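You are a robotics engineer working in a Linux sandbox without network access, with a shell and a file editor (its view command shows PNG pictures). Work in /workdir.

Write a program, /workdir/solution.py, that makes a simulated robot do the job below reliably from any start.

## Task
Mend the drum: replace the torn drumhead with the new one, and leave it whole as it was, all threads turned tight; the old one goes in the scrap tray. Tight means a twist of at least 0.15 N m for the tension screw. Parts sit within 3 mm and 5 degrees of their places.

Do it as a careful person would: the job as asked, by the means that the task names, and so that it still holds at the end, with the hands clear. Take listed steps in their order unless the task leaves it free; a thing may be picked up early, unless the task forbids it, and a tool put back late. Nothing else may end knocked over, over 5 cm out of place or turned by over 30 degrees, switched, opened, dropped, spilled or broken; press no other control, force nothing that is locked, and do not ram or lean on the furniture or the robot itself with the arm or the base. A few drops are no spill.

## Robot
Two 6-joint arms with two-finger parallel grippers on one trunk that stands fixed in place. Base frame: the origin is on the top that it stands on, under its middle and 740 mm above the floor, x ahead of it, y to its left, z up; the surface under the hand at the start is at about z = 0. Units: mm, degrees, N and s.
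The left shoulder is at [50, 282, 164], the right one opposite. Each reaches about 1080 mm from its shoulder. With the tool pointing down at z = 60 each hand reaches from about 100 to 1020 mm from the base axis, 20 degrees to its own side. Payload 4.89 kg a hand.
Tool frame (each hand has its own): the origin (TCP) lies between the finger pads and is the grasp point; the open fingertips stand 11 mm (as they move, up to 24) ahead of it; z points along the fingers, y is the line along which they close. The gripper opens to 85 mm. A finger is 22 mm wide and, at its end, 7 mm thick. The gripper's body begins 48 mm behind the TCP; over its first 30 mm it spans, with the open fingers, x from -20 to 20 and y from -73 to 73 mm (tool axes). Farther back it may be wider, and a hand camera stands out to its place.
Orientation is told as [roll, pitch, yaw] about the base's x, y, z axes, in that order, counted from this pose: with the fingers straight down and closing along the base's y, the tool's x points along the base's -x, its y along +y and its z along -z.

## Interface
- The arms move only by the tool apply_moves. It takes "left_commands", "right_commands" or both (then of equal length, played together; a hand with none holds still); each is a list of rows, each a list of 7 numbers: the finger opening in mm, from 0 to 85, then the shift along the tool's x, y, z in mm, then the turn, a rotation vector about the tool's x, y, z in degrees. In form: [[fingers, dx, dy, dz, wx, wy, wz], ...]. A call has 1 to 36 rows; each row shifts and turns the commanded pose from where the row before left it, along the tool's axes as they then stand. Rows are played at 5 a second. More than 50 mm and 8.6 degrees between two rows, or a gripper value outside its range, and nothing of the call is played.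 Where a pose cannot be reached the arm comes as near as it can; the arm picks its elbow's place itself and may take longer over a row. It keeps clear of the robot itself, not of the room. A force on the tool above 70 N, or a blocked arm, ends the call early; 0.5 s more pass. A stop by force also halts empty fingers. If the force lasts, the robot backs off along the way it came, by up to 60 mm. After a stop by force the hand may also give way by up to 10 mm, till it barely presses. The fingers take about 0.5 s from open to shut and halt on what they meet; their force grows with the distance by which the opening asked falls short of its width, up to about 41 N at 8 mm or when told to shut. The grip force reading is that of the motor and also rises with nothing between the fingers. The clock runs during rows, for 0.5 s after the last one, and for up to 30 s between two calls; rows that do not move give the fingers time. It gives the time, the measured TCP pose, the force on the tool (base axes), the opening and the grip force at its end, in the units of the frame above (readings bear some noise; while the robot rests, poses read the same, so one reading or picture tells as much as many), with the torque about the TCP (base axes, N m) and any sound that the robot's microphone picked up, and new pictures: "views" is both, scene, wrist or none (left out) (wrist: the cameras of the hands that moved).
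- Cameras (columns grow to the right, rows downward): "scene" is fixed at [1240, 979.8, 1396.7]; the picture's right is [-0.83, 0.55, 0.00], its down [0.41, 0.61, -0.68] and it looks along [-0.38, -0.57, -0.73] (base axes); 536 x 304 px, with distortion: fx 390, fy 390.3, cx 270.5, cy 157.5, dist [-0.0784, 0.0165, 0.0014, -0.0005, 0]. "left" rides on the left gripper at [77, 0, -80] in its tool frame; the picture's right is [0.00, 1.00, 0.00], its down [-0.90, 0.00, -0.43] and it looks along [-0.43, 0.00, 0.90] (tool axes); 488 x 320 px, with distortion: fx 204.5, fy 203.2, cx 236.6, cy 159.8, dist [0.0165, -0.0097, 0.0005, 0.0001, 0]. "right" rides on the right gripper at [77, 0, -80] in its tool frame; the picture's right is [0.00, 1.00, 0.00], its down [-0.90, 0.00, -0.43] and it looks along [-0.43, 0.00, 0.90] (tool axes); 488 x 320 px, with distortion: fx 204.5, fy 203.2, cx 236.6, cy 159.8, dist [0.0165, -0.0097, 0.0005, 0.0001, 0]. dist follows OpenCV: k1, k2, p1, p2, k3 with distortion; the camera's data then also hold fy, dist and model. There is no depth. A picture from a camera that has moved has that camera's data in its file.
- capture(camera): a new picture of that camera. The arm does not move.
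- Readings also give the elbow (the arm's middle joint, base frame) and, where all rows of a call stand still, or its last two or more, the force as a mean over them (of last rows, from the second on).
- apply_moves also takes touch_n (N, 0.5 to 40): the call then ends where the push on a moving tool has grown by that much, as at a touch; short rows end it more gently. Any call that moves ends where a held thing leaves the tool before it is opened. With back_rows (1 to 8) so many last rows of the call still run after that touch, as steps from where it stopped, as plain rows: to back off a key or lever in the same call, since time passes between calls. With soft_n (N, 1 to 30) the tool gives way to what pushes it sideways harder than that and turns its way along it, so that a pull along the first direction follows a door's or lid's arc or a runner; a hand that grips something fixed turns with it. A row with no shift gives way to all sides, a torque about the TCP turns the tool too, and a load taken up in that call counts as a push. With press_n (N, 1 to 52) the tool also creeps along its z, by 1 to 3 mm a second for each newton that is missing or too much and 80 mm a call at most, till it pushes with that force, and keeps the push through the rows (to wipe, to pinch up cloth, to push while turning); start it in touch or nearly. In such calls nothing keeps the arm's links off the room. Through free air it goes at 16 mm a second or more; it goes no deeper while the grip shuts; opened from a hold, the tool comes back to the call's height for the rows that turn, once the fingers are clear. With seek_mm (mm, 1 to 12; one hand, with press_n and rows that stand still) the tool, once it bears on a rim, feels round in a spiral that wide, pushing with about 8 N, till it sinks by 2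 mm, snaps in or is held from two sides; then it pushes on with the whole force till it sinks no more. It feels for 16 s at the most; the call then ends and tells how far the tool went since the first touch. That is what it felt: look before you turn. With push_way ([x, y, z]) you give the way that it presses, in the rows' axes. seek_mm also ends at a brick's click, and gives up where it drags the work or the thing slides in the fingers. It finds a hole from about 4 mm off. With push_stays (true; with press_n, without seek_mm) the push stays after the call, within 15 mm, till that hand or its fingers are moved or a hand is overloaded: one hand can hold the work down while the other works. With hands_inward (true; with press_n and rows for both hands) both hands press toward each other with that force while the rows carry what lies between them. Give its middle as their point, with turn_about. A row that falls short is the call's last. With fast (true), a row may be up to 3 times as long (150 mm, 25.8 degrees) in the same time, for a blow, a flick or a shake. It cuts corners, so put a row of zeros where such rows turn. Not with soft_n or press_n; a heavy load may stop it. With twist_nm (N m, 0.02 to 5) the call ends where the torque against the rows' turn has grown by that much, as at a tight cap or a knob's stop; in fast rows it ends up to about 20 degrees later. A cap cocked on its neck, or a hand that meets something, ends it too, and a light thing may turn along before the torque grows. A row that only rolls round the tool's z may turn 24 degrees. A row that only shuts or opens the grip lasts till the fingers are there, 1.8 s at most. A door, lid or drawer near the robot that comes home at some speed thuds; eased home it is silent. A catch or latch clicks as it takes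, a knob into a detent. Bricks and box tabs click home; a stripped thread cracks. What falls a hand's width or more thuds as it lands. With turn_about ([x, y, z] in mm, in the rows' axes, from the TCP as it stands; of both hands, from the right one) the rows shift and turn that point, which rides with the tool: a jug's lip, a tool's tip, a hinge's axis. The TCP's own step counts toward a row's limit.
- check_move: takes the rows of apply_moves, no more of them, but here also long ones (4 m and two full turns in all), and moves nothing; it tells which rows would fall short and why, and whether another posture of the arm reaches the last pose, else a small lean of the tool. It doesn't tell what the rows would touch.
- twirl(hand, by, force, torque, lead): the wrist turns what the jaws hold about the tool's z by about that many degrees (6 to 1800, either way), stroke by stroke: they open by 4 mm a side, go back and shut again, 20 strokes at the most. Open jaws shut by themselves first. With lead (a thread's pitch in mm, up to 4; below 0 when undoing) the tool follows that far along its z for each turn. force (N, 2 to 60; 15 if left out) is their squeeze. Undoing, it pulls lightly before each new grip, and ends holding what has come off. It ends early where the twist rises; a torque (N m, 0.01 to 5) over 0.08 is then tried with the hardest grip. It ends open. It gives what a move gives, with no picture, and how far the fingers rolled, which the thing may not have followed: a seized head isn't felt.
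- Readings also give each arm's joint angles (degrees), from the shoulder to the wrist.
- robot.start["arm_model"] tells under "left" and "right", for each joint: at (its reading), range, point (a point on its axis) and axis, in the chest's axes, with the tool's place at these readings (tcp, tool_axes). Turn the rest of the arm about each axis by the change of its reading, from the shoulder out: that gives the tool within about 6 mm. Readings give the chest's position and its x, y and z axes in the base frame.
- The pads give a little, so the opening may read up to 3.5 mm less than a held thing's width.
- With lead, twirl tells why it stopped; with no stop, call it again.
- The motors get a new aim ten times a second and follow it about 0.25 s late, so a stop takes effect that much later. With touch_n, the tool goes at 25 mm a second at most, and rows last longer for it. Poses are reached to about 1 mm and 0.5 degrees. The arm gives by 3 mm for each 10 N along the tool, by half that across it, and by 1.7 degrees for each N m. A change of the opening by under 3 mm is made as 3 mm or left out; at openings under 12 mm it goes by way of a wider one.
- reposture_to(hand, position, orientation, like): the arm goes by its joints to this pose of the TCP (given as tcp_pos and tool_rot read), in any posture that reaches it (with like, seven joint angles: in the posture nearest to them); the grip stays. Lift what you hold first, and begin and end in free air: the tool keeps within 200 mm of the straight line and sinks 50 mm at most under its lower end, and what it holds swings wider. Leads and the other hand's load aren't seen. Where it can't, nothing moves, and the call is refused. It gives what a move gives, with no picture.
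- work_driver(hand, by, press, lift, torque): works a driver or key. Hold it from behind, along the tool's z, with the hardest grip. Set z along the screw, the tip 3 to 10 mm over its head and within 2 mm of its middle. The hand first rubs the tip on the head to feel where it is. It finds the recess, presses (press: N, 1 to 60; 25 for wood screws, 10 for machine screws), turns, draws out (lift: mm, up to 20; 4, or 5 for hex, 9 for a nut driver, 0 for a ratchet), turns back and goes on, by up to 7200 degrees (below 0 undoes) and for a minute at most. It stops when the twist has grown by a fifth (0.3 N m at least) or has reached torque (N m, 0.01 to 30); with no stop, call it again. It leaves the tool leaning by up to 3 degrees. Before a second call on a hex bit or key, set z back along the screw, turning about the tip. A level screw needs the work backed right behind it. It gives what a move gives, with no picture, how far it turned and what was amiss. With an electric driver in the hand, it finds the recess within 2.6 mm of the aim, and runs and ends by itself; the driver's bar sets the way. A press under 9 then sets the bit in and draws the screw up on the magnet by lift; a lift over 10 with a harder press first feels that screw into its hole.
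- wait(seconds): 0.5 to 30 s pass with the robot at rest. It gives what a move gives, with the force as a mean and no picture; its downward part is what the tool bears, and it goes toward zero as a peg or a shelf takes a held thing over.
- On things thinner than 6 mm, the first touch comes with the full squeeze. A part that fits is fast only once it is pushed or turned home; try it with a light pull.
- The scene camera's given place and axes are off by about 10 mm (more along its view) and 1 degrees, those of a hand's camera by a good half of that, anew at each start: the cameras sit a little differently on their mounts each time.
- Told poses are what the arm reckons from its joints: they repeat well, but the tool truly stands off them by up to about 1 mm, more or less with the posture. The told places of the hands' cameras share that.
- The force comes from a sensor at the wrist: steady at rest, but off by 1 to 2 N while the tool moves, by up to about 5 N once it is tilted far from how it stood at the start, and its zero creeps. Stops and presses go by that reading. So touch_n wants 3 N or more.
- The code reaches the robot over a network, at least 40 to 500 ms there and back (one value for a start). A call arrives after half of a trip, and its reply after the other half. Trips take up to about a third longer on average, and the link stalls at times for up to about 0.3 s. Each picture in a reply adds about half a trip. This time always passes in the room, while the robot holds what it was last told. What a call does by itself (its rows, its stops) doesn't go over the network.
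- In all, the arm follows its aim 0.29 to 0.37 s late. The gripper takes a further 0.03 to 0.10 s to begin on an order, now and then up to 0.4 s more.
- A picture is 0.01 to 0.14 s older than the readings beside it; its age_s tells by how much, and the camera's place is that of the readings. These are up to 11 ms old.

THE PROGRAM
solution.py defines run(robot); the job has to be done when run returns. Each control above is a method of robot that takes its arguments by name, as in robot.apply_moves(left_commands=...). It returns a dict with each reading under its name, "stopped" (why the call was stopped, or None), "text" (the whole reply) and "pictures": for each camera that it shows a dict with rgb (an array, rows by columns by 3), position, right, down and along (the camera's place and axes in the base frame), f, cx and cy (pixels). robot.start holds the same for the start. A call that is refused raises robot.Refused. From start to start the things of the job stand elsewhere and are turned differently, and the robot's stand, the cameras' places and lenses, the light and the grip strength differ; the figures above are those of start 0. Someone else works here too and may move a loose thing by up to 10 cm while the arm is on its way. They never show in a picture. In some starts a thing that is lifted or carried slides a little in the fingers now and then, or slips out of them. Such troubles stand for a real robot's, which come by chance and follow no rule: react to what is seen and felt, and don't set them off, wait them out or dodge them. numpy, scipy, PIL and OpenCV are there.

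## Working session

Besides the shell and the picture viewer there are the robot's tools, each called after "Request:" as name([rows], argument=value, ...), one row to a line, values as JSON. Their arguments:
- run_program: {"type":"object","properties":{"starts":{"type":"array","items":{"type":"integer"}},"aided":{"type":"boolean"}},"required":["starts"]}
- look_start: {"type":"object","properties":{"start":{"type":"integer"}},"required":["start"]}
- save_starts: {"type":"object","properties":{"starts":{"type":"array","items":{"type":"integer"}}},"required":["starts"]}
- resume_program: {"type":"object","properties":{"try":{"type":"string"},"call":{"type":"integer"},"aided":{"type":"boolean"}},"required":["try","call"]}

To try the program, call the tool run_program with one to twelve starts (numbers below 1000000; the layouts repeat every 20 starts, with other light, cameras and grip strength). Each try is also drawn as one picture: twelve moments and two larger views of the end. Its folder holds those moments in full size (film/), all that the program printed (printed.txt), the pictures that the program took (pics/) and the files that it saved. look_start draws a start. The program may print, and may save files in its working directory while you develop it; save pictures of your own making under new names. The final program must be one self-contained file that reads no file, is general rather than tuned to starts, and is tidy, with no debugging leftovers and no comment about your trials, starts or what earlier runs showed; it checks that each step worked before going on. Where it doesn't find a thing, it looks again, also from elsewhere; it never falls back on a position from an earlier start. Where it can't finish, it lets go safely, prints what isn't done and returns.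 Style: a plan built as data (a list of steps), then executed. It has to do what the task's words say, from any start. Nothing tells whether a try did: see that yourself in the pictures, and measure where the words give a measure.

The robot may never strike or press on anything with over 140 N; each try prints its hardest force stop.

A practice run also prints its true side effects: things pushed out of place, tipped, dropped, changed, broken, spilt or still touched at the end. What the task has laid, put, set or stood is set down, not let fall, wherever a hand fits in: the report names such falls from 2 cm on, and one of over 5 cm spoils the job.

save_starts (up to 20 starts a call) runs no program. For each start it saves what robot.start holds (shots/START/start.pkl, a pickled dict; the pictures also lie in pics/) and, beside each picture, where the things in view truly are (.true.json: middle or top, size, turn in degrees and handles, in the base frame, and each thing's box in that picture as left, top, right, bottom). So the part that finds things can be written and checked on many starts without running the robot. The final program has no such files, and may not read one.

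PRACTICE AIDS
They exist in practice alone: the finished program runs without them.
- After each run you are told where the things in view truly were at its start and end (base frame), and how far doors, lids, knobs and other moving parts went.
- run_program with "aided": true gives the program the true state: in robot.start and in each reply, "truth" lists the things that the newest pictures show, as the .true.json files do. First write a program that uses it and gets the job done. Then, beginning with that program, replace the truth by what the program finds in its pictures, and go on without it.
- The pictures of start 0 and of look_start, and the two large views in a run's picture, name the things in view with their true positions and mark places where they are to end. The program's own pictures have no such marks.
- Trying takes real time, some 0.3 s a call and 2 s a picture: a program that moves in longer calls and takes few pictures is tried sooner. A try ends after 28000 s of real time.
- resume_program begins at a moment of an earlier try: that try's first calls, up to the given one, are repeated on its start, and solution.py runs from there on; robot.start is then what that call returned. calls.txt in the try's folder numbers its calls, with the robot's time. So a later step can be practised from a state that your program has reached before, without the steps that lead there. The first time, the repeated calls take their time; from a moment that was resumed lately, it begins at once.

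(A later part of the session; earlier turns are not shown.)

```bash
cd /workdir; cat src/f_job.py
```

```text
# ---------------------------------------------------------------- the job

SCREW_GRIP, SCREW_OPENING, SCREW_HANG = 141.5, 38.0, 9.0
HOOP_GRIP, HOOP_OPENING = 35.5, 25.0
STROKE, PITCH = 320.0, 1.0
TIGHT = 0.27
GENTLY = 1.5
STRAIGHT_TIP = np.array([0.0, 0.0, SCREW_HANG + SCREW_LENGTH])


class Job(Bench):
    """The steps of the job and how far it has come."""

    def __init__(self, robot):
        super().__init__(robot)
        self.screws = {k: "drum" for k in range(4)}
        self.hole_of = {}
        self.hoop, self.old_head, self.new_head = "drum", "drum", "stand"
        self.holder, self.hold = None, None
        self.drum_stood, self.hoop_offset = None, np.zeros(3)

    # ------------------------------------------------------------ seeing the things as they are now

    def shape(self, name):
        if name == "drum":
            if self.hoop == "drum":
                shape = HOOP_RINGS.put([0, 0, 0], HOOP_ON_DRUM)
                for k, lug in enumerate(LUGS):
                    shape += SCREW.put(lug, SCREW_TOP) if self.screws[k] == "drum" else EAR.put(lug, HOOP_ON_DRUM)
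            elif "drum" in (self.old_head, self.new_head):
                shape = HEAD.put([0, 0, 0], RIM_ON_DRUM) + LUG_TOPS
            else:
                shape = SHELL + LUG_TOPS
            return (shape + DOT.put([0, 0, 0], RIM_ON_DRUM) if self.new_head == "drum" else shape).repeating(90)
        if name == "stand":
            taken = [self.hole_of[k] for k, where in self.screws.items() if where == "stand"]
            parts = [SCREW.put(hole, PARKED_TOP) if j in taken else TUBE.put(hole, TUBE_TOP) for j, hole in enumerate(HOLES)]
            return sum(parts, PLATE)
        return {"new head": (HEAD + DOT).put([0, 0, 0], RIM_ON_STAND), "tray": TRAY, "hoop": HOOP}[name]

    def measure(self, arm, name, yaw=None):
        self.stow(self.other(arm))
        return self.find(arm, name, self.shape(name), yaw)

    def survey(self):
        """Find everything from above, and learn how the hands' cameras sit on their mounts."""
        names = ("drum", "new head", "stand", "tray")
        views = {arm: [] for arm in self.arms}
        fits = {name: (0.0, 0.0, None) for name in names}
        for count, (x, y) in enumerate(((430, 220), (560, 220), (480, 340), (640, 160))):
            self.together({arm: pose([x, -arm.side * y, 420], 0) for arm in self.arms}, grips=dict.fromkeys(self.arms, 85))
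            for arm in self.arms:
                view = self.view(arm)
                views[arm].append(view)
                for name in names:
                    fit = search(view, self.shape(name), np.array([x, -arm.side * y, 0.0]), 260)
                    fits[name] = max(fits[name], fit, key=merit)
            if count and all(merit(fits[name]) > AGREES[name] for name in names):
                break
        else:
            raise Trouble("not found: " + ", ".join(name for name in names if merit(fits[name]) <= AGREES[name]))
        self.places.update({name: fit[2] for name, fit in fits.items()})
        self.places["leaflet"] = np.mean([find_leaflet(views[arm][:1]) for arm in self.arms], axis=0)
        for arm in (self.right, self.left):
            self.tune_camera(arm, views[arm])
        self.places["leaflet"] = find_leaflet([views[arm][0] for arm in self.arms])
        for name in names:
            fit = max((search(view, self.shape(name), self.places[name], 60) for arm in self.arms for view in views[arm]), key=merit)
            self.places[name] = fit[2]

    def tune_camera(self, arm, views):
        self.stow(self.other(arm))
        top = at(self.places["drum"], SCREW_TOP)
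        for turn, height in ((-135, 290), (-45, 230), (45, 290), (135, 230)):
            views.append(self.look(arm, top, height, arm.mid_yaw(top) + turn))
        marks, starts = [], {}
        for name, parts in MARKS.items():
            for v, view in enumerate(views):
                fit = search(view, self.shape(name), self.places[name], 25)
                if merit(fit) > AGREES[name] - 0.1:
                    starts.update({(v, len(marks) + m): spot(fit[2], part[2]) for m, part in enumerate(parts)})
            marks += [part[:2] for part in parts]
        mount = self.mounts[arm]
        if calibrate(views, marks, starts) > 0.3 or np.abs(mount / [30, 30, 30, 3, 3, 3]).max() > 1:
            mount[:] = 0
            raise Trouble(f"the pictures of the {arm.name} camera do not agree")

    # ------------------------------------------------------------ moving the drum

    def upright_room(self, arm, point, z):
        return self.room(arm, pose(at(point, z), arm.mid_yaw(point)))

    def room_at_screws(self, drum):
        return min(max(self.upright_room(arm, spot(drum, lug), SCREW_GRIP) for arm in self.arms) for lug in LUGS)

    def draw_drum_near(self):
        """Where a screw is out of easy reach, slide the drum to the nearest free place from which it is not."""
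        drum = self.places["drum"]
        if self.room_at_screws(drum) > 12:
            return
        needed = {name: min(gap - 1, 135) for name, gap in gaps_on_table(drum, self.places).items() if name != "drum"}
        for distance, angle in itertools.product(np.arange(20, 200, 10), np.arange(0, 360, 15)):
            goal = drum + distance * heading(angle)
            gaps = gaps_on_table(goal, self.places)
            if all(gaps[name] > gap for name, gap in needed.items()) and self.room_at_screws(goal) > 22:
                self.drum_stood = drum if self.drum_stood is None else self.drum_stood
                return self.slide_drum(goal)
        raise Trouble("there is no place from which all screws can be reached")

    def slide_drum_back(self):
        if self.drum_stood is not None:
            self.slide_drum(self.drum_stood)

    def slide_drum(self, goal):
        arm, hold = self.choose_hoop_hold((self.places["drum"], HOOP_ON_DRUM), (goal, HOOP_ON_DRUM))
        self.measure(arm, "drum")
        self.grip_hoop(arm, self.places["drum"], HOOP_ON_DRUM, hold)
        end = self.hoop_pose(arm, goal, HOOP_ON_DRUM, hold)
        arm.go(np.r_[end[:5], arm.aim[5] + wrap(end[5] - arm.aim[5])], step=8)
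        arm.fingers(HOOP_OPENING)
        self.places["drum"] = goal
        self.measure(arm, "drum")
        if apart(self.places["drum"], goal) > 8:
            raise Trouble("the drum did not follow the hand")

    # ------------------------------------------------------------ the screws

    def choose_hand_and_hole(self, k):
        """The hand and the stand's hole for a screw, such that the screws still in the drum are served too."""
        waiting = [k] + [n for n, where in self.screws.items() if where == "drum" and n != k]
        free = [j for j in range(4) if j not in [self.hole_of[n] for n, where in self.screws.items() if where == "stand"]]
        at_lug = {(arm, n): self.upright_room(arm, spot(self.places["drum"], LUGS[n]), SCREW_GRIP) for arm in self.arms for n in waiting}
        at_hole = {(arm, j): self.upright_room(arm, spot(self.places["stand"], HOLES[j]), PARKED_TOP) for arm in self.arms for j in free}

        def room(arm, n, j):
            return min(at_lug[arm, n], at_hole[arm, j], 30.0 if arm is self.left else 29.0)

        order = max(itertools.permutations(free, len(waiting)),
                    key=lambda holes: sorted(max(room(arm, n, j) for arm in self.arms) for n, j in zip(waiting, holes)))
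        return max(self.arms, key=lambda arm: room(arm, k, order[0])), order[0]

    def hole_pose(self, arm, point, z):
        """The hand over a hole of the stand: fingers closing along the row, the camera away from the drum."""
        across = self.places["stand"][2] + 90
        towards_drum = bearing(self.places["drum"] - self.places["stand"])
        choices = [arm.fit(pose(at(point, z), towards_drum + wrap(across - towards_drum, 180) + turn)) for turn in (0, 180)]
        return max(choices, key=lambda p: min(self.room(arm, p), 5.0))

    def grip_screw(self, arm):
        arm.fingers(0)
        if not 21.5 < arm.opening < 27:
            raise Trouble("the screw is not between the fingers")

    def check_screw_held(self, arm, k):
        if not 21.5 < arm.opening < 27:
            self.screws[k] = "lost"
            raise Trouble("the screw has left the fingers")

    def over_screw(self, arm, k, way):
        """Bring the open fingers round a screw on the drum, ready to undo it (way 1) or do it up (way -1)."""
        view = self.measure(arm, "drum")
        point = spot(self.places["drum"], LUGS[k])
        head = refine([view], SCREW, point, SCREW_TOP)[0]
        if match([view], SCREW, head, SCREW_TOP)[0] > 0.5 and apart(head, point) < 3:
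            point = head
        start = pose(at(point, SCREW_GRIP), arm.mid_yaw(point) - way * STROKE / 2)
        self.approach(arm, start, SCREW_OPENING)
        return start

    def turn(self, arm, by, step=23.5, **options):
        """Turn the gripped screw, following its thread. False if it was stopped."""
        end = arm.aim + [0, 0, by / 360 * PITCH, 0, 0, by]
        return self.play({arm: between(arm.aim, end, 45.0, step)}, **options)

    def regrip(self, arm, start):
        """Let go of the screw and roll back for another stroke. Gives the force on the free hand."""
        arm.fingers(SCREW_OPENING)
        arm.go(np.r_[start[:5], arm.aim[5]])
        arm.roll(start[5])
        arm.settle(start, 1.2)
        unloaded = arm.force
        self.grip_screw(arm)
        return unloaded

    def holds_fast(self, arm, unloaded):
        """Pull lightly at the gripped screw. If the thread holds it, go back down."""
        arm.shift([0, 0, 3.5], step=1.5)
        if (unloaded - arm.rest())[2] < 2.2:
            return False
        arm.shift([0, 0, -3.5], step=1.5)
        return True

    def touch_down(self, arm, tip, point, z):
        """Bring the held screw's tip over a point and lower it towards z. Gives how far short it stops."""
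        now = arm.aim[:3] + axes(arm.aim) @ tip
        above = tip_pose(tip, at(point, now[2]), arm.aim[5])
        arm.settle(above, 0.5)
        arm.go(tip_pose(tip, at(point, z - 3), above[5]), step=GENTLY, touch_n=3.5)
        return arm.pose[2] - tip[2] - z

    def feel_in(self, arm, tip, hole, z, slack):
        """Lower the held screw through a hole until its tip is about at z, trying round about the hole."""
        for offset in ROUND_ABOUT:
            if self.touch_down(arm, tip, hole + offset, z) < slack:
                return
            arm.shift([0, 0, 4])
        raise Trouble("the screw does not find its hole")

    def take_out_screw(self, k):
        if self.screws[k] == "drum":
            self.holder, self.hole_of[k] = self.choose_hand_and_hole(k)
            self.unscrew(self.holder, k)
        self.park_screw(self.holder, k)

    def unscrew(self, arm, k):
        start = self.over_screw(arm, k, 1)
        unloaded = arm.force
        self.grip_screw(arm)
        for stroke in range(16):
            self.turn(arm, STROKE)
            if stroke >= 6 and not self.holds_fast(arm, unloaded):
                self.screws[k] = "hand"
                if not arm.go(arm.aim + [0, 0, 45, 0, 0, 0], touch_n=GUARD):
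                    raise Trouble("the screw catches in the hoop")
                return self.check_screw_held(arm, k)
            unloaded = self.regrip(arm, start)
        raise Trouble("the screw does not come out")

    def park_screw(self, arm, k):
        j = self.hole_of[k]
        self.measure(arm, "stand", self.hole_pose(arm, spot(self.places["stand"], HOLES[j]), PARKED_TOP)[5])
        self.check_screw_held(arm, k)
        hole = spot(self.places["stand"], HOLES[j])
        self.approach(arm, self.hole_pose(arm, hole, TUBE_TOP + STRAIGHT_TIP[2] + 14))
        self.feel_in(arm, STRAIGHT_TIP, hole, PARKED_TOP - SCREW_LENGTH, 18)
        self.check_screw_held(arm, k)
        arm.fingers(SCREW_OPENING)
        self.screws[k] = "stand"

    def put_in_screw(self, k):
        if self.screws[k] == "stand":
            lug, hole = spot(self.places["drum"], LUGS[k]), spot(self.places["stand"], HOLES[self.hole_of[k]])
            self.holder = max(self.arms, key=lambda arm: min(self.upright_room(arm, lug, SCREW_GRIP), self.upright_room(arm, hole, PARKED_TOP), 30.0))
            self.fetch_screw(self.holder, k)
        self.start_screw(self.holder, k)

    def fetch_screw(self, arm, k):
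        hole = HOLES[self.hole_of[k]]
        self.measure(arm, "stand", self.hole_pose(arm, spot(self.places["stand"], hole), PARKED_TOP)[5])
        self.approach(arm, self.hole_pose(arm, spot(self.places["stand"], hole), PARKED_TOP + SCREW_HANG), SCREW_OPENING)
        self.grip_screw(arm)
        self.screws[k] = "hand"
        arm.shift([0, 0, 45], step=10)

    def find_tip(self, arm):
        """Where the held screw's tip is in the tool's axes, as seen against the drumhead."""
        over = arm.fit(pose(at(self.places["drum"], TRAVEL_HEIGHT) + 15 * heading(arm.aim[5]), arm.aim[5]))
        self.stow(self.other(arm))
        self.travel(arm, over)
        view, now = self.view(arm), arm.pose
        straight = now[:3] + axes(now) @ STRAIGHT_TIP
        agreement, seen = pinpoint(view, TIP.put([0, 0, now[5]]), straight, straight[2])
        return (at(seen, straight[2]) - now[:3]) @ axes(now) if agreement > 0.55 else STRAIGHT_TIP

    def find_shell(self, arm):
        """The place of the shell under the hoop: by its screws, or else by how the hoop was laid on it."""
        view = self.measure(arm, "drum")
        shell = self.places["drum"] + self.hoop_offset
        lugs = [lug for k, lug in enumerate(LUGS) if self.screws[k] == "drum"]
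        return refine([view], several(SCREW, lugs, SCREW_TOP).repeating(90), shell)[0] if len(lugs) > 1 else shell

    def start_screw(self, arm, k):
        """Bring the held screw through its ear into its lug and run it most of the way down."""
        tip = self.find_tip(arm)
        lug = spot(self.find_shell(arm), LUGS[k])
        ear, yaw = spot(self.places["drum"], LUGS[k]), arm.mid_yaw(lug) + STROKE / 2
        self.check_screw_held(arm, k)
        self.approach(arm, tip_pose(tip, at(ear, EAR_TOP + 14), yaw))
        unloaded = arm.rest()
        self.feel_in(arm, tip, ear, LUG_TOP + 14, 4)
        for offset in ROUND_ABOUT:
            self.check_screw_held(arm, k)
            self.touch_down(arm, tip, lug + offset, LOOSE_TOP - SCREW_LENGTH)
            arm.go(tip_pose(tip, arm.aim[:3] + axes(arm.aim) @ tip, yaw - 60), press_n=4)
            arm.trust_readings(1.0)
            if self.holds_fast(arm, unloaded):
                break
            arm.go(tip_pose(tip, arm.aim[:3] + axes(arm.aim) @ tip + 2 * UP, yaw))
        else:
            raise Trouble("the screw does not find its thread")
        self.screws[k] = "drum"
        start = pose(at(arm.pose[:3] + axes(arm.pose) @ tip, SCREW_GRIP), yaw)
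        for _ in range(6):
            self.regrip(arm, start)
            if not self.turn(arm, -STROKE, twist_nm=0.1):
                break
        arm.fingers(SCREW_OPENING)

    def tighten_screw(self, k):
        point = spot(self.places["drum"], LUGS[k])
        arm = max(self.arms, key=lambda arm: min(self.upright_room(arm, point, SCREW_GRIP), 30.0))
        start = self.over_screw(arm, k, -1)
        self.grip_screw(arm)
        for _ in range(8):
            if not self.turn(arm, -STROKE, 12.0, twist_nm=0.08):
                break
            self.regrip(arm, start)
        arm.fingers(SCREW_OPENING)
        arm.roll(start[5])
        arm.rest()
        unloaded = arm.twist
        self.grip_screw(arm)
        for _ in range(40):
            self.turn(arm, -2.5 if arm.twist - unloaded > 0.06 else -4.0)
            if arm.twist - unloaded > TIGHT:
                return arm.fingers(SCREW_OPENING)
        raise Trouble("the screw does not get tight")

    # ------------------------------------------------------------ the hoop

    def hoop_pose(self, arm, place, z, hold):
        """The pose in which the fingers straddle the hoop's wall midway between two ears."""
        out = place[2] + hold[0]
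        return arm.fit(pose(at(place, z + HOOP_GRIP) + HOOP_WALL * heading(out), out + hold[1]))

    def hoop_room(self, arm, hold, *stations):
        return min(self.room(arm, self.hoop_pose(arm, place, z + lift, hold)) for place, z in stations for lift in (0, 100))

    def choose_hoop_hold(self, *stations, arms=None):
        holds = itertools.product(arms or self.arms, itertools.product((45, 135, 225, 315), (90, -90)))
        return max(holds, key=lambda choice: min(self.hoop_room(*choice, *stations), 30.0 if choice[0] is self.left else 20.0))

    def grip_hoop(self, arm, place, z, hold):
        self.approach(arm, self.hoop_pose(arm, place, z, hold), HOOP_OPENING)
        arm.fingers(0)
        if not 1.5 < arm.opening < 8:
            raise Trouble("the hoop is not between the fingers")

    def lift_hoop(self, arm, place, z, hold):
        self.grip_hoop(arm, place, z, hold)
        rim = HOOP.put(place, z).points[:64:6]
        arm.load = (rim - arm.aim[:3]) @ axes(arm.aim)
        self.holder, self.hold, self.hoop = arm, hold, "hand"
        arm.shift([0, 0, 30], step=5)

    def check_hoop_held(self, arm):
        if not 1.5 < arm.opening < 8:
            self.hoop, arm.load = "lost", arm.load[:0]
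            raise Trouble("the hoop has left the fingers")

    def lower_hoop(self, arm, z):
        """Lower the held hoop until it rests. Gives how much higher than z that is."""
        self.check_hoop_held(arm)
        arm.go(raised(arm.aim, z + HOOP_GRIP - 4), step=GENTLY, touch_n=5)
        return arm.pose[2] - z - HOOP_GRIP

    def release_hoop(self, arm, where):
        arm.fingers(HOOP_OPENING)
        self.hoop, arm.load = where, arm.load[:0]

    def free_patch(self):
        """A patch of the table for the hoop that looks bare, with a hand and a hold that reach it."""
        drum = self.places["drum"]
        points = [np.array([x, y, 0.0]) for x in np.arange(200, 640, 15) for y in np.arange(-600, 600, 15)]
        gaps = [min(*gaps_on_table(point, self.places).values(), 135) for point in points]
        tried, seen = [], []
        for gap, point in sorted(zip(gaps, points), key=lambda pair: 0.01 * apart(pair[1], self.left.base) - pair[0]):
            if gap < 100 or len(seen) > 2 or any(apart(point, other) < 50 for other in tried):
                continue
            tried.append(point)
            options = []
            for turn in (0, -45, 45, -90, 90):
                stations = (drum, HOOP_ON_DRUM), (at(point, drum[2] + turn), 0.0)
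                arm, hold = self.choose_hoop_hold(*stations)
                options.append((min(self.hoop_room(arm, hold, *stations), 20.0), stations[1][0], arm, hold))
            room, place, arm, hold = max(options, key=lambda option: option[0])
            if room > 8:
                self.stow(self.other(arm))
                seen.append((clutter(self.look(arm, point, 260), point, 100), place, arm, hold))
                if seen[-1][0] < 0.004:
                    break
        if not seen:
            raise Trouble("there is no free place for the hoop")
        return min(seen, key=lambda option: option[0])[1:]

    def lay_hoop_aside(self):
        if self.hoop == "drum":
            self.places["hoop"], arm, hold = self.free_patch()
            self.measure(arm, "drum")
            self.lift_hoop(arm, self.places["drum"], HOOP_ON_DRUM, hold)
        arm = self.holder
        if self.hoop == "hand":
            self.approach(arm, self.hoop_pose(arm, self.places["hoop"], 15.0, self.hold))
            if self.lower_hoop(arm, 0.0) > 5:
                raise Trouble("the hoop does not rest on the table")
            self.release_hoop(arm, "table")
        self.measure(arm, "hoop")

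    def check_hold(self, arm):
        """See from the ear under the camera how the hoop has turned in the fingers."""
        view, now = self.view(arm), arm.pose
        out = now[5] - self.hold[1]
        place = at(now[:3] - HOOP_WALL * heading(out), out - self.hold[0])
        ear = min((spot(place, lug) for lug in LUGS), key=lambda point: apart(point, view.camera()[0]))
        agreement, seen = pinpoint(view, EAR, ear, now[2] - HOOP_GRIP - 1)
        if agreement < 0.4 or abs(apart(seen, place) - apart(ear, place)) > 4:
            raise Trouble("the hoop hangs askew in the fingers")
        self.hold = self.hold[0] - wrap(bearing(seen - place) - bearing(ear - place)), self.hold[1]

    def put_hoop_back(self):
        if self.hoop != "table":
            self.lay_hoop_aside()
        arm, hold = self.choose_hoop_hold((self.places["hoop"], 0.0), (self.places["drum"], HOOP_ON_DRUM))
        view = self.measure(arm, "drum")
        head = self.places["drum"]
        shell = refine([view], (LUG_TOPS + wall(85, RIM_ON_DRUM, HOOP_ON_DRUM + 9)).repeating(90), head)[0]
        self.measure(arm, "hoop")
        self.lift_hoop(arm, self.places["hoop"], 0.0, hold)
        goal = at(shell + 0.3 * (head - shell), shell[2])
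        self.travel(arm, self.hoop_pose(arm, goal, HOOP_ON_DRUM, self.hold))
        self.check_hoop_held(arm)
        self.check_hold(arm)
        above = self.hoop_pose(arm, goal, HOOP_ON_DRUM + 24, self.hold)
        self.approach(arm, above)
        for offset in ROUND_ABOUT[:7]:
            arm.go(above + np.r_[offset, 0, 0, 0])
            if self.lower_hoop(arm, HOOP_ON_DRUM) < 6:
                break
            arm.go(raised(arm.aim, above[2]))
        else:
            raise Trouble("the hoop does not go down over the head")
        self.release_hoop(arm, "drum")
        self.measure(arm, "drum")
        self.hoop_offset = shell - self.places["drum"]
        if max(apart(spot(self.places["drum"], lug), spot(shell, lug)) for lug in LUGS) > 3:
            raise Trouble("the hoop's ears are not over the lugs")

    # ------------------------------------------------------------ the drumheads

    def forces(self):
        self.play({arm: [arm.aim] * 3 for arm in self.arms})
        return np.array([arm.force for arm in self.arms])

    def squeeze(self, unloaded, line):
        left, right = (self.forces() - unloaded) @ heading(line)
        return (left - right) / 2

    def carry(self, start, end, turn=0.0, step=25.0, **options):
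        """Move both hands as one, so that the point between them goes from start to end."""
        count = int(np.ceil(max((np.linalg.norm(end - start) + np.radians(abs(turn)) * 110) / step, abs(turn) / 5, 1)))
        paths = {arm: [] for arm in self.arms}
        for share, arm in itertools.product(np.linspace(0, 1, count + 1)[1:], self.arms):
            rot = turned([0, 0, share * turn])
            point = start + share * (end - start) + rot @ (arm.aim[:3] - start)
            paths[arm].append(pose_from(point, rot @ axes(arm.aim), arm.aim[5] + share * turn))
        return self.play(paths, **options)

    def spread(self, line, by):
        self.together({arm: arm.aim + np.r_[-arm.side * by * heading(line), 0, 0, 0] for arm in self.arms}, step=2.0)

    def lift_head(self, point, line, slants):
        """Take a drumhead's rim between the two hands and lift it."""
        poses = {arm: arm.fit(clasp_pose(arm, point, point[2], line, slants[arm], 8.0)) for arm in self.arms}
        self.stow(self.left)
        for arm in (self.right, self.left):
            self.travel(arm, poses[arm], CLASP_OPENING)
        if not self.together(poses, touch_n=GUARD):
            raise Trouble("a hand met something beside the drumhead")
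        for arm in self.arms:
            arm.settle(poses[arm])
        unloaded = self.forces()
        self.spread(line, -9.5)
        for _ in range(8):
            if self.squeeze(unloaded, line) > 7:
                break
            self.spread(line, -1.0)
        else:
            raise Trouble("the drumhead is not between the hands")
        self.carry(point, at(point, CARRY_HEIGHT), step=8)
        if self.squeeze(unloaded, line) < 3:
            raise Trouble("the drumhead has left the hands")

    def release_head(self, line):
        self.spread(line, 8.0)
        self.together({arm: raised(arm.aim, TRAVEL_HEIGHT) for arm in self.arms}, step=20)
        for arm in self.arms:
            arm.trust_readings(1.0)

    def scrap_old_head(self):
        if self.old_head == "drum":
            self.measure(self.left, "tray")
            self.measure(self.right, "drum")
            source, target = at(self.places["drum"], RIM_ON_DRUM), at(self.places["tray"], RIM_IN_TRAY + 2)
            slants = list(itertools.product((0, 10, -10), (0, 10, -10), (0, -180)))
            first, last, slants = plan_clasp(self.arms, self.places, source, target, [slants] * 2, self.places["tray"][2] + 45)
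            self.lift_head(source, first, slants)
            self.old_head = "hands"
            self.carry(at(source, CARRY_HEIGHT), at(target, CARRY_HEIGHT), last - first)
            self.carry(at(target, CARRY_HEIGHT), target, touch_n=GUARD)
            self.release_head(last)
            self.old_head = "tray"
        self.stow(self.right)
        self.places["old head"] = at(self.places["tray"], 0)
        self.find(self.left, "old head", HEAD.put([0, 0, 0], RIM_IN_TRAY))
        if apart(self.places["old head"], self.places["tray"]) > 20:
            raise Trouble("the old head does not lie in the tray")

    def seat_new_head(self):
        if self.new_head == "stand":
            self.measure(self.right, "drum")
            self.measure(self.right, "new head")
            source, target = at(self.places["new head"], RIM_ON_STAND), at(self.places["drum"], RIM_ON_DRUM)
            slants = list(itertools.product((0, 10, -10, 20, -20), (0, 10, -10), (-180,)))
            first, last, slants = plan_clasp(self.arms, self.places, source, target, [slants] * 2)
            self.lift_head(source, first, slants)
            self.new_head = "hands"
            above = at(target, RIM_ON_DRUM + 24)
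            self.carry(at(source, CARRY_HEIGHT), at(target, CARRY_HEIGHT), last - first)
            self.carry(at(target, CARRY_HEIGHT), above)
            for _ in range(3):
                view = self.view(self.right)
                fit = search(view, DOT, at(target, 0), 10, above[2])
                if fit[0] < 0.6 or apart(fit[2], target) < 0.7:
                    break
                self.carry(at(fit[2], above[2]), above)
            self.forces()
            self.carry(above, at(target, RIM_ON_DRUM + 10), step=3)
            self.forces()
            self.carry(at(target, RIM_ON_DRUM + 10), at(target, RIM_ON_DRUM - 1), step=3)
            self.forces()
            self.release_head(last)
            self.new_head = "drum"
        shell = self.places["drum"]
        self.stow(self.left)
        self.measure(self.right, "drum")
        if apart(self.places["drum"], shell) > 3:
            raise Trouble("the new head is not centred on the shell")

    # ------------------------------------------------------------ ending

    def clear_hands(self):
        for arm in self.arms:
            self.stow(arm)

    def recover(self):
        """After a setback, bring the hands up; those that carry nothing open first."""
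        for arm in self.arms:
            carries = arm is self.holder and "hand" in (self.hoop, *self.screws.values())
            if arm.grip < 20 and not carries:
                arm.fingers(SCREW_OPENING if arm.opening > 15 else HOOP_OPENING)
            arm.trust_readings(1.0)
            arm.go(raised(arm.aim, max(arm.aim[2], TRAVEL_HEIGHT)), step=20)


def clutter(view, point, radius):
    """The share of a round patch of the table in which a picture shows edges."""
    offsets = np.arange(-radius - 12, radius + 13, 3.0)
    flat, covered = view.from_above(point[0] + offsets, point[1] + offsets, 0)
    inside = covered & (np.hypot(*np.meshgrid(offsets, offsets)) < radius)
    grey = np.log(flat.mean(2) + 8)
    detail = np.abs(ndimage.gaussian_filter(grey, 1) - ndimage.gaussian_filter(grey, 3))
    return (detail[inside] > 0.07).mean() if inside.mean() > 0.3 else 1.0


CROSSWISE = (0, 2, 1, 3)
PLAN = [
    ("find the things", Job.survey),
    ("bring the drum within reach", Job.draw_drum_near),
    *((f"take out screw {k + 1}", Job.take_out_screw, k) for k in CROSSWISE),
    ("lay the hoop aside", Job.lay_hoop_aside),
    ("put the torn head in the scrap tray", Job.scrap_old_head),
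    ("seat the new head", Job.seat_new_head),
    ("put the hoop back", Job.put_hoop_back),
    *((f"put in screw {k + 1}", Job.put_in_screw, k) for k in CROSSWISE),
    *((f"tighten screw {k + 1}", Job.tighten_screw, k) for k in CROSSWISE),
    ("slide the drum back", Job.slide_drum_back),
    ("clear the hands", Job.clear_hands),
]
ATTEMPTS = 3


def attempt(job, name, action, *arguments):
    """Do one step, trying again after a setback. False if it could not be done."""
    for _ in range(ATTEMPTS):
        try:
            action(job, *arguments)
            return True
        except (Trouble, job.robot.Refused) as trouble:
            print(f"{name}: {trouble}")
            job.recover()
    return False


def run(robot):
    job = Job(robot)
    for index, step in enumerate(PLAN):
        if not attempt(job, *step):
            print("Not done:", "; ".join(name for name, *_ in PLAN[index:]))
            return
    print("The drum is mended.")
```

```bash
cd /workdir; cat src/c_vision.py src/d_shapes.py
```

```text
# ---------------------------------------------------------------- seeing

FINGER_ROW = 178


class Shape:
    """The edges of a thing as points with their directions, and the upright round walls that hide some."""

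    def __init__(self, points=(), tangents=(), walls=(), period=0.0):
        self.points = np.reshape(points, (-1, 3)).astype(float)
        self.tangents = np.reshape(tangents, (-1, 3)).astype(float)
        self.walls = np.reshape(walls, (-1, 5)).astype(float)
        self.period = period

    def __add__(self, other):
        return Shape(np.vstack([self.points, other.points]), np.vstack([self.tangents, other.tangents]),
                     np.vstack([self.walls, other.walls]), max(self.period, other.period))

    def put(self, place, lift=0.0):
        rot, shift = turned([0, 0, place[2]]), at(place, lift)
        walls = self.walls.copy()
        walls[:, :2] = walls[:, :2] @ rot[:2, :2].T + shift[:2]
        walls[:, 3:] += lift
        return Shape(self.points @ rot.T + shift, self.tangents @ rot.T, walls, self.period)

    def repeating(self, period):
        return Shape(self.points, self.tangents, self.walls, period)


def ring(radius, z, middle=(0.0, 0.0), count=None):
    angles = np.linspace(0, 360, count or int(np.clip(1.3 * radius, 16, 64)), endpoint=False)
    return Shape(at(middle, z) + radius * heading(angles), heading(angles + 90))


def wall(radius, low, high, middle=(0.0, 0.0)):
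    return Shape(walls=[middle[0], middle[1], radius, low, high])


def line(a, b, step=8.0):
    a, b = np.array(a, float), np.array(b, float)
    length = np.linalg.norm(b - a)
    share = np.linspace(2.5 / length, 1 - 2.5 / length, int(length / step) + 2)[:, None]
    return Shape(a + share * (b - a), np.tile((b - a) / length, (len(share), 1)))


def oblong(half_x, half_y, z):
    corners = [(half_x * i, half_y * j, z) for i, j in ((1, 1), (-1, 1), (-1, -1), (1, -1))]
    return sum((line(corners[k - 1], corners[k]) for k in range(4)), Shape())


class View:
    """One picture of a hand's camera. `mount` corrects the camera's told place and axes."""

    def __init__(self, picture, mount):
        self.picture, self.mount = picture, mount
        self.rgb = cv2.GaussianBlur(picture["rgb"].astype(np.float32), (0, 0), 0.7)
        self.slopes = [cv2.Sobel(self.rgb, cv2.CV_32F, *d, scale=1 / 8) for d in ((1, 0), (0, 1))]
        self.faint = 1.5 + 0.03 * float(np.median(self.rgb[:FINGER_ROW]))

    def camera(self, mount=None):
        mount = self.mount if mount is None else mount
        told = np.array([self.picture[k] for k in ("right", "down", "along")], float)
        return np.array(self.picture["position"], float) + mount[:3] @ told, turned(mount[3:]) @ told

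    def project(self, points, mount=None):
        """Pixels of points in the base frame; far outside the picture for what the lens does not take in."""
        position, rot = self.camera(mount)
        local = (points - position) @ rot.T
        x, y = np.moveaxis(local[..., :2] / np.maximum(local[..., 2:], 1e-3), -1, 0)
        r2 = np.minimum(x * x + y * y, 2.5)
        k1, k2, p1, p2, k3 = self.picture.get("dist", np.zeros(5))
        radial = 1 + r2 * (k1 + r2 * (k2 + r2 * k3))
        u = x * radial + 2 * p1 * x * y + p2 * (r2 + 2 * x * x)
        v = y * radial + 2 * p2 * x * y + p1 * (r2 + 2 * y * y)
        pixels = np.stack([self.picture["f"] * u + self.picture["cx"],
                           self.picture.get("fy", self.picture["f"]) * v + self.picture["cy"]], axis=-1)
        return np.where(r2[..., None] < 2.5, pixels, -1e3)

    def covers(self, pixels, margin=3):
        u, v = pixels[..., 0], pixels[..., 1]
        return (u > margin) & (u < self.rgb.shape[1] - 1 - margin) & (v > margin) & (v < FINGER_ROW)

    def unhidden(self, shape):
        """Which points of a shape are not behind one of its walls."""
        ray = self.camera()[0] - shape.points
        free = np.ones(len(ray), bool)
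        a = np.maximum((ray[:, :2] ** 2).sum(1), 1e-9)
        for x, y, radius, low, high in shape.walls:
            d = shape.points[:, :2] - [x, y]
            b = (d * ray[:, :2]).sum(1)
            square = b * b - a * ((d * d).sum(1) - radius**2)
            for sign in (-1, 1):
                z = shape.points[:, 2] + ray[:, 2] * (-b + sign * np.sqrt(np.maximum(square, 0))) / a
                free &= ~((square > 0) & (z > shape.points[:, 2] + 0.5) & (z > low) & (z < high))
        return free

    def sees(self, shape):
        return self.unhidden(shape) & self.covers(self.project(shape.points))

    def edges(self, shape, chosen):
        """How strongly the picture changes across and along the shape's edges, in units of a faint edge."""
        pixels = self.project(shape.points[chosen])
        along = self.project(shape.points[chosen] + shape.tangents[chosen]) - pixels
        along /= np.maximum(np.linalg.norm(along, axis=1, keepdims=True), 1e-6)
        gx, gy = (cv2.remap(s, pixels[None].astype(np.float32), None, cv2.INTER_CUBIC)[0] for s in self.slopes)
        across = ((gx * along[:, 1:] - gy * along[:, :1]) ** 2).mean(1)
        lengthwise = ((gx * along[:, :1] + gy * along[:, 1:]) ** 2).mean(1)
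        return across / self.faint**2, lengthwise / self.faint**2

    def colours(self, points):
        pixels = self.project(points)
        pixels = pixels[self.covers(pixels)]
        return self.rgb[np.round(pixels[:, 1]).astype(int), np.round(pixels[:, 0]).astype(int)]

    def from_above(self, xs, ys, z):
        """The picture as if it showed the plane at height z, and which part of that plane it covers."""
        pixels = self.project(np.stack(np.broadcast_arrays(xs[:, None], ys[None], float(z)), axis=-1))
        flat = cv2.remap(self.rgb, pixels.astype(np.float32), None, cv2.INTER_LINEAR, borderMode=cv2.BORDER_REPLICATE)
        return flat, self.covers(pixels)


def guesses(view, shape, near, reach, count=4):
    """The places within reach of a given one at which a shape's edges fit a picture best."""
    cell = 2.5 if reach < 200 else 3.5
    span = np.linalg.norm(shape.points[:, :2], axis=1).max()
    pad = int(span / cell) + 2
    xs, ys = (np.arange(a - reach - pad * cell, a + reach + pad * cell, cell) for a in near[:2])
    fields = {}
    for z in set(shape.points[:, 2]):
        flat, covered = view.from_above(xs, ys, z)
        gx, gy = (cv2.Sobel(flat, cv2.CV_32F, *d, scale=1 / 8) for d in ((0, 1), (1, 0)))
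        xx, yy, xy = (gx * gx).mean(2), (gy * gy).mean(2), (gx * gy).mean(2)
        weight = covered / (xx + yy + view.faint**2)
        fields[z] = ((yy - xx) * weight).astype(np.float32), (-2 * xy * weight).astype(np.float32), covered
    size = len(xs) - 2 * pad, len(ys) - 2 * pad
    best, best_yaw = np.zeros(size), np.zeros(size)
    for yaw in near[2] - shape.period / 2 + np.arange(0, max(shape.period, 1), np.degrees(1.6 * cell / span)):
        spun = shape.put([0, 0, yaw])
        doubled = 2 * np.arctan2(spun.tangents[:, 1], spun.tangents[:, 0])
        total, seen = np.zeros(size, np.float32), np.zeros(size, np.float32)
        for (i, j), z, angle in zip(np.round(spun.points[:, :2] / cell).astype(int) + pad, shape.points[:, 2], doubled):
            cosine, sine, covered = (f[i:i + size[0], j:j + size[1]] for f in fields[z])
            total += float(np.cos(angle)) * cosine + float(np.sin(angle)) * sine
            seen += covered
        score = total / np.maximum(seen, 0.7 * len(doubled))
        best_yaw[score > best] = yaw
        best = np.maximum(best, score)
    peaks = np.argwhere((best == ndimage.maximum_filter(best, 9)) & (best > 0.1))
    peaks = sorted(peaks, key=lambda ij: -best[tuple(ij)])[:count]
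    return [np.array([xs[i + pad], ys[j + pad], best_yaw[i, j]]) for i, j in peaks]


def match(views, shape, place, lift=0.0):
    """How well a shape at a place agrees with pictures (0 to 1), and the share of it that they cover."""
    placed = shape.put(place, lift)
    scores, covered = [], np.zeros(len(shape.points), bool)
    for view in views:
        chosen = view.sees(placed)
        covered |= view.covers(view.project(placed.points))
        if chosen.any():
            across, lengthwise = view.edges(placed, chosen)
            scores.append((across - lengthwise) / (across + lengthwise + 1))
    return (float(np.concatenate(scores).mean()) if scores else 0.0), float(covered.mean())


def refine(views, shape, place, lift=0.0, free_height=False):
    """Slide a shape onto the edges in the pictures. Gives its place and how much higher it lies."""
    state = np.array([*place, lift], float)
    free = [0, 1] + [2] * (shape.period > 0) + [3] * free_height
    unit = np.array([1.0, 1.0, np.degrees(1 / np.linalg.norm(shape.points[:, :2], axis=1).max()), 2.0])[free]
    for reach in (2.0, 0.6):
        chosen = [(view, view.sees(shape.put(state, state[3]))) for view in views]
        chosen = [(view, mask) for view, mask in chosen if mask.any()]

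        def misfit(change):
            trial = state.copy()
            trial[free] += change * unit
            placed = shape.put(trial, trial[3])
            return -sum(np.log1p(view.edges(placed, mask)[0]).sum() for view, mask in chosen)

        corners = reach * np.vstack([np.zeros(len(free)), np.eye(len(free))])
        options = dict(initial_simplex=corners, xatol=0.03, fatol=1.0, maxfev=300)
        state[free] += optimize.minimize(misfit, corners[0], method="Nelder-Mead", options=options).x * unit
    return state[:3], state[3]


def merit(fit):
    return fit[0] * min(fit[1] / 0.6, 1.0)


def search(view, shape, near, reach, lift=0.0):
    """The best fit of a shape in a picture within reach of a place: (agreement, share covered, place)."""
    found = [(0.0, 0.0, near)]
    for guess in guesses(view, shape.put([0, 0, 0], lift), near, reach):
        place = refine([view], shape, guess, lift)[0]
        found.append((*match([view], shape, place, lift), place))
    return max(found, key=merit)


def pinpoint(view, shape, near, lift=0.0):
    """The best fit of a small shape within a few mm of a point: (agreement, place)."""
    places = [refine([view], shape, at(near, 0) + offset, lift)[0] for offset in ROUND_ABOUT]
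    return max(((np.prod(match([view], shape, place, lift)), place) for place in places), key=lambda fit: fit[0])


def calibrate(views, marks, starts):
    """Find how a camera sits on its mount. Gives the typical miss in pixels.

    A mark is (shape, height); starts[v, m] is about where picture v shows mark m.
    """
    mount, heights = views[0].mount, np.array([z for _, z in marks], float)
    for loss in ("soft_l1", "soft_l1", "cauchy"):
        seen = []
        for (v, m), start in starts.items():
            shape, z = marks[m]
            if match([views[v]], shape, start, z)[1] == 1:
                place = refine([views[v]], shape, start, z)[0]
                if match([views[v]], shape, place, z)[0] > 0.5:
                    seen.append((v, m, place, views[v].project(at(place, z))))
        spots = np.array([np.median([s[2][:2] for s in seen if s[1] == m] or [(0, 0)], axis=0) for m in range(len(marks))])

        def errors(x):
            points = np.c_[x[6:].reshape(-1, 2), heights]
            pixels = [view.project(points, x[:6]) for view in views]
            return np.concatenate([pixels[v][m] - pixel for v, m, _, pixel in seen] + [x[:3] / 30, x[3:6] / 3])

        solution = optimize.least_squares(errors, np.r_[mount, spots.ravel()], loss=loss, f_scale=0.3, max_nfev=40)
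        mount[:], spots = solution.x[:6], solution.x[6:].reshape(-1, 2)
        starts = {(v, m): at(spots[m], 0) for v in range(len(views)) for m in {s[1] for s in seen}}
    return float(np.median(np.abs(solution.fun))) if len(seen) >= 14 else np.inf


# ---------------------------------------------------------------- what the things look like

LUGS = 96.0 * heading(90.0 * np.arange(4))
HOLES = np.array([[x, 0.0, 0.0] for x in (-70.0, -23.3, 23.3, 70.0)])
HOOP_WALL = 82.0
SCREW_LENGTH = 67.0
SCREW_TOP, LOOSE_TOP, PARKED_TOP = 127.0, 133.5, 75.0
TUBE_TOP, LUG_TOP, EAR_TOP = 45.0, 72.0, 97.0
RIM_ON_DRUM, RIM_ON_STAND, RIM_IN_TRAY, HOOP_ON_DRUM, SKIN = 83.0, 31.0, 5.0, 92.0, 19.0


def several(shape, spots, lift=0.0):
    return sum((shape.put(at(point, 0), lift) for point in spots), Shape())


SCREW = ring(12, 0, count=24) + wall(12, -14, 0)
TUBE = ring(3.9, 0, count=12) + ring(10.25, 0, count=20)
EAR = ring(8.7, 5, count=20) + ring(4.6, 5, count=12)
LUG = ring(4.7, 0, count=16) + ring(7.6, 0, count=20)
LUG_TOPS = several(LUG, LUGS, LUG_TOP)
TIP_END = np.linspace(110, 250, 9)
TIP = (Shape(2.4 * heading(TIP_END), heading(TIP_END + 90))
       + line((0, 2.4, -2), (0, 2.4, 18), 3) + line((0, -2.4, -2), (0, -2.4, 18), 3))
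DOT = ring(20.5, SKIN, count=48)
HEAD = ring(78.5, SKIN - 1) + ring(85, 6) + wall(78, 0, SKIN - 1) + wall(84.5, 0, 6)
SHELL = ring(76, 100) + ring(70, 100) + wall(75, 0, 100)
HOOP_RINGS = ring(84.3, 21) + ring(80, 21) + wall(84, 0, 21)
HOOP = (HOOP_RINGS + several(EAR, LUGS)).repeating(90)
PLATE = oblong(95.3, 25.3, 3).repeating(180)
TRAY = oblong(102.3, 102.3, 27).repeating(90)
LEAFLET_FOOT = line((94, -210, 2), (94, 210, 2))
LEAFLET = LEAFLET_FOOT + line((96, 210, 0), (40, 210, 105), 3) + line((96, -210, 0), (40, -210, 105), 3)
MARKS = {
    "drum": [(SCREW, SCREW_TOP, lug) for lug in LUGS],
    "stand": [(TUBE, TUBE_TOP, hole) for hole in HOLES],
    "new head": [(DOT.put([0, 0, 0], -SKIN), RIM_ON_STAND + SKIN, np.zeros(3))],
}


def find_leaflet(views):
    """The place of the leaflet that stands between the arms: first its foot, then its side edges."""
    def best(shape, places):
        return np.array(max(places, key=lambda place: np.prod(match(views, shape, place))), float)

    y = np.mean([view.picture["position"][1] for view in views]) / 2
    foot = best(LEAFLET_FOOT, itertools.product(np.arange(130, 280, 3), [y], np.arange(-9, 10, 1.5)))
    return best(LEAFLET, [foot + s * heading(foot[2] + 90) for s in np.arange(-400, 400, 2)])


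def gaps_on_table(point, places):
    """How far a point of the table is from each thing's footprint, the arms' feet and the table's edges."""
    def box(place, half_x, half_y):
        local = np.abs(turned([0, 0, -place[2]]) @ at(point[:2] - place[:2], 0))[:2] - [half_x, half_y]
        return np.linalg.norm(np.maximum(local, 0)) + min(local.max(), 0)

    return {
        "drum": apart(point, places["drum"]) - 104,
        "new head": apart(point, places["new head"]) - 127,
        "stand": box(places["stand"], 95, 25),
        "tray": box(places["tray"], 103, 103),
        "leaflet": box(places["leaflet"], 96, 210),
        "arms": apart([point[0], abs(point[1])], [60, 420]) - 100,
        "edges": min(720 - point[0], 590 - abs(point[1] - places["leaflet"][1])),
    }
```

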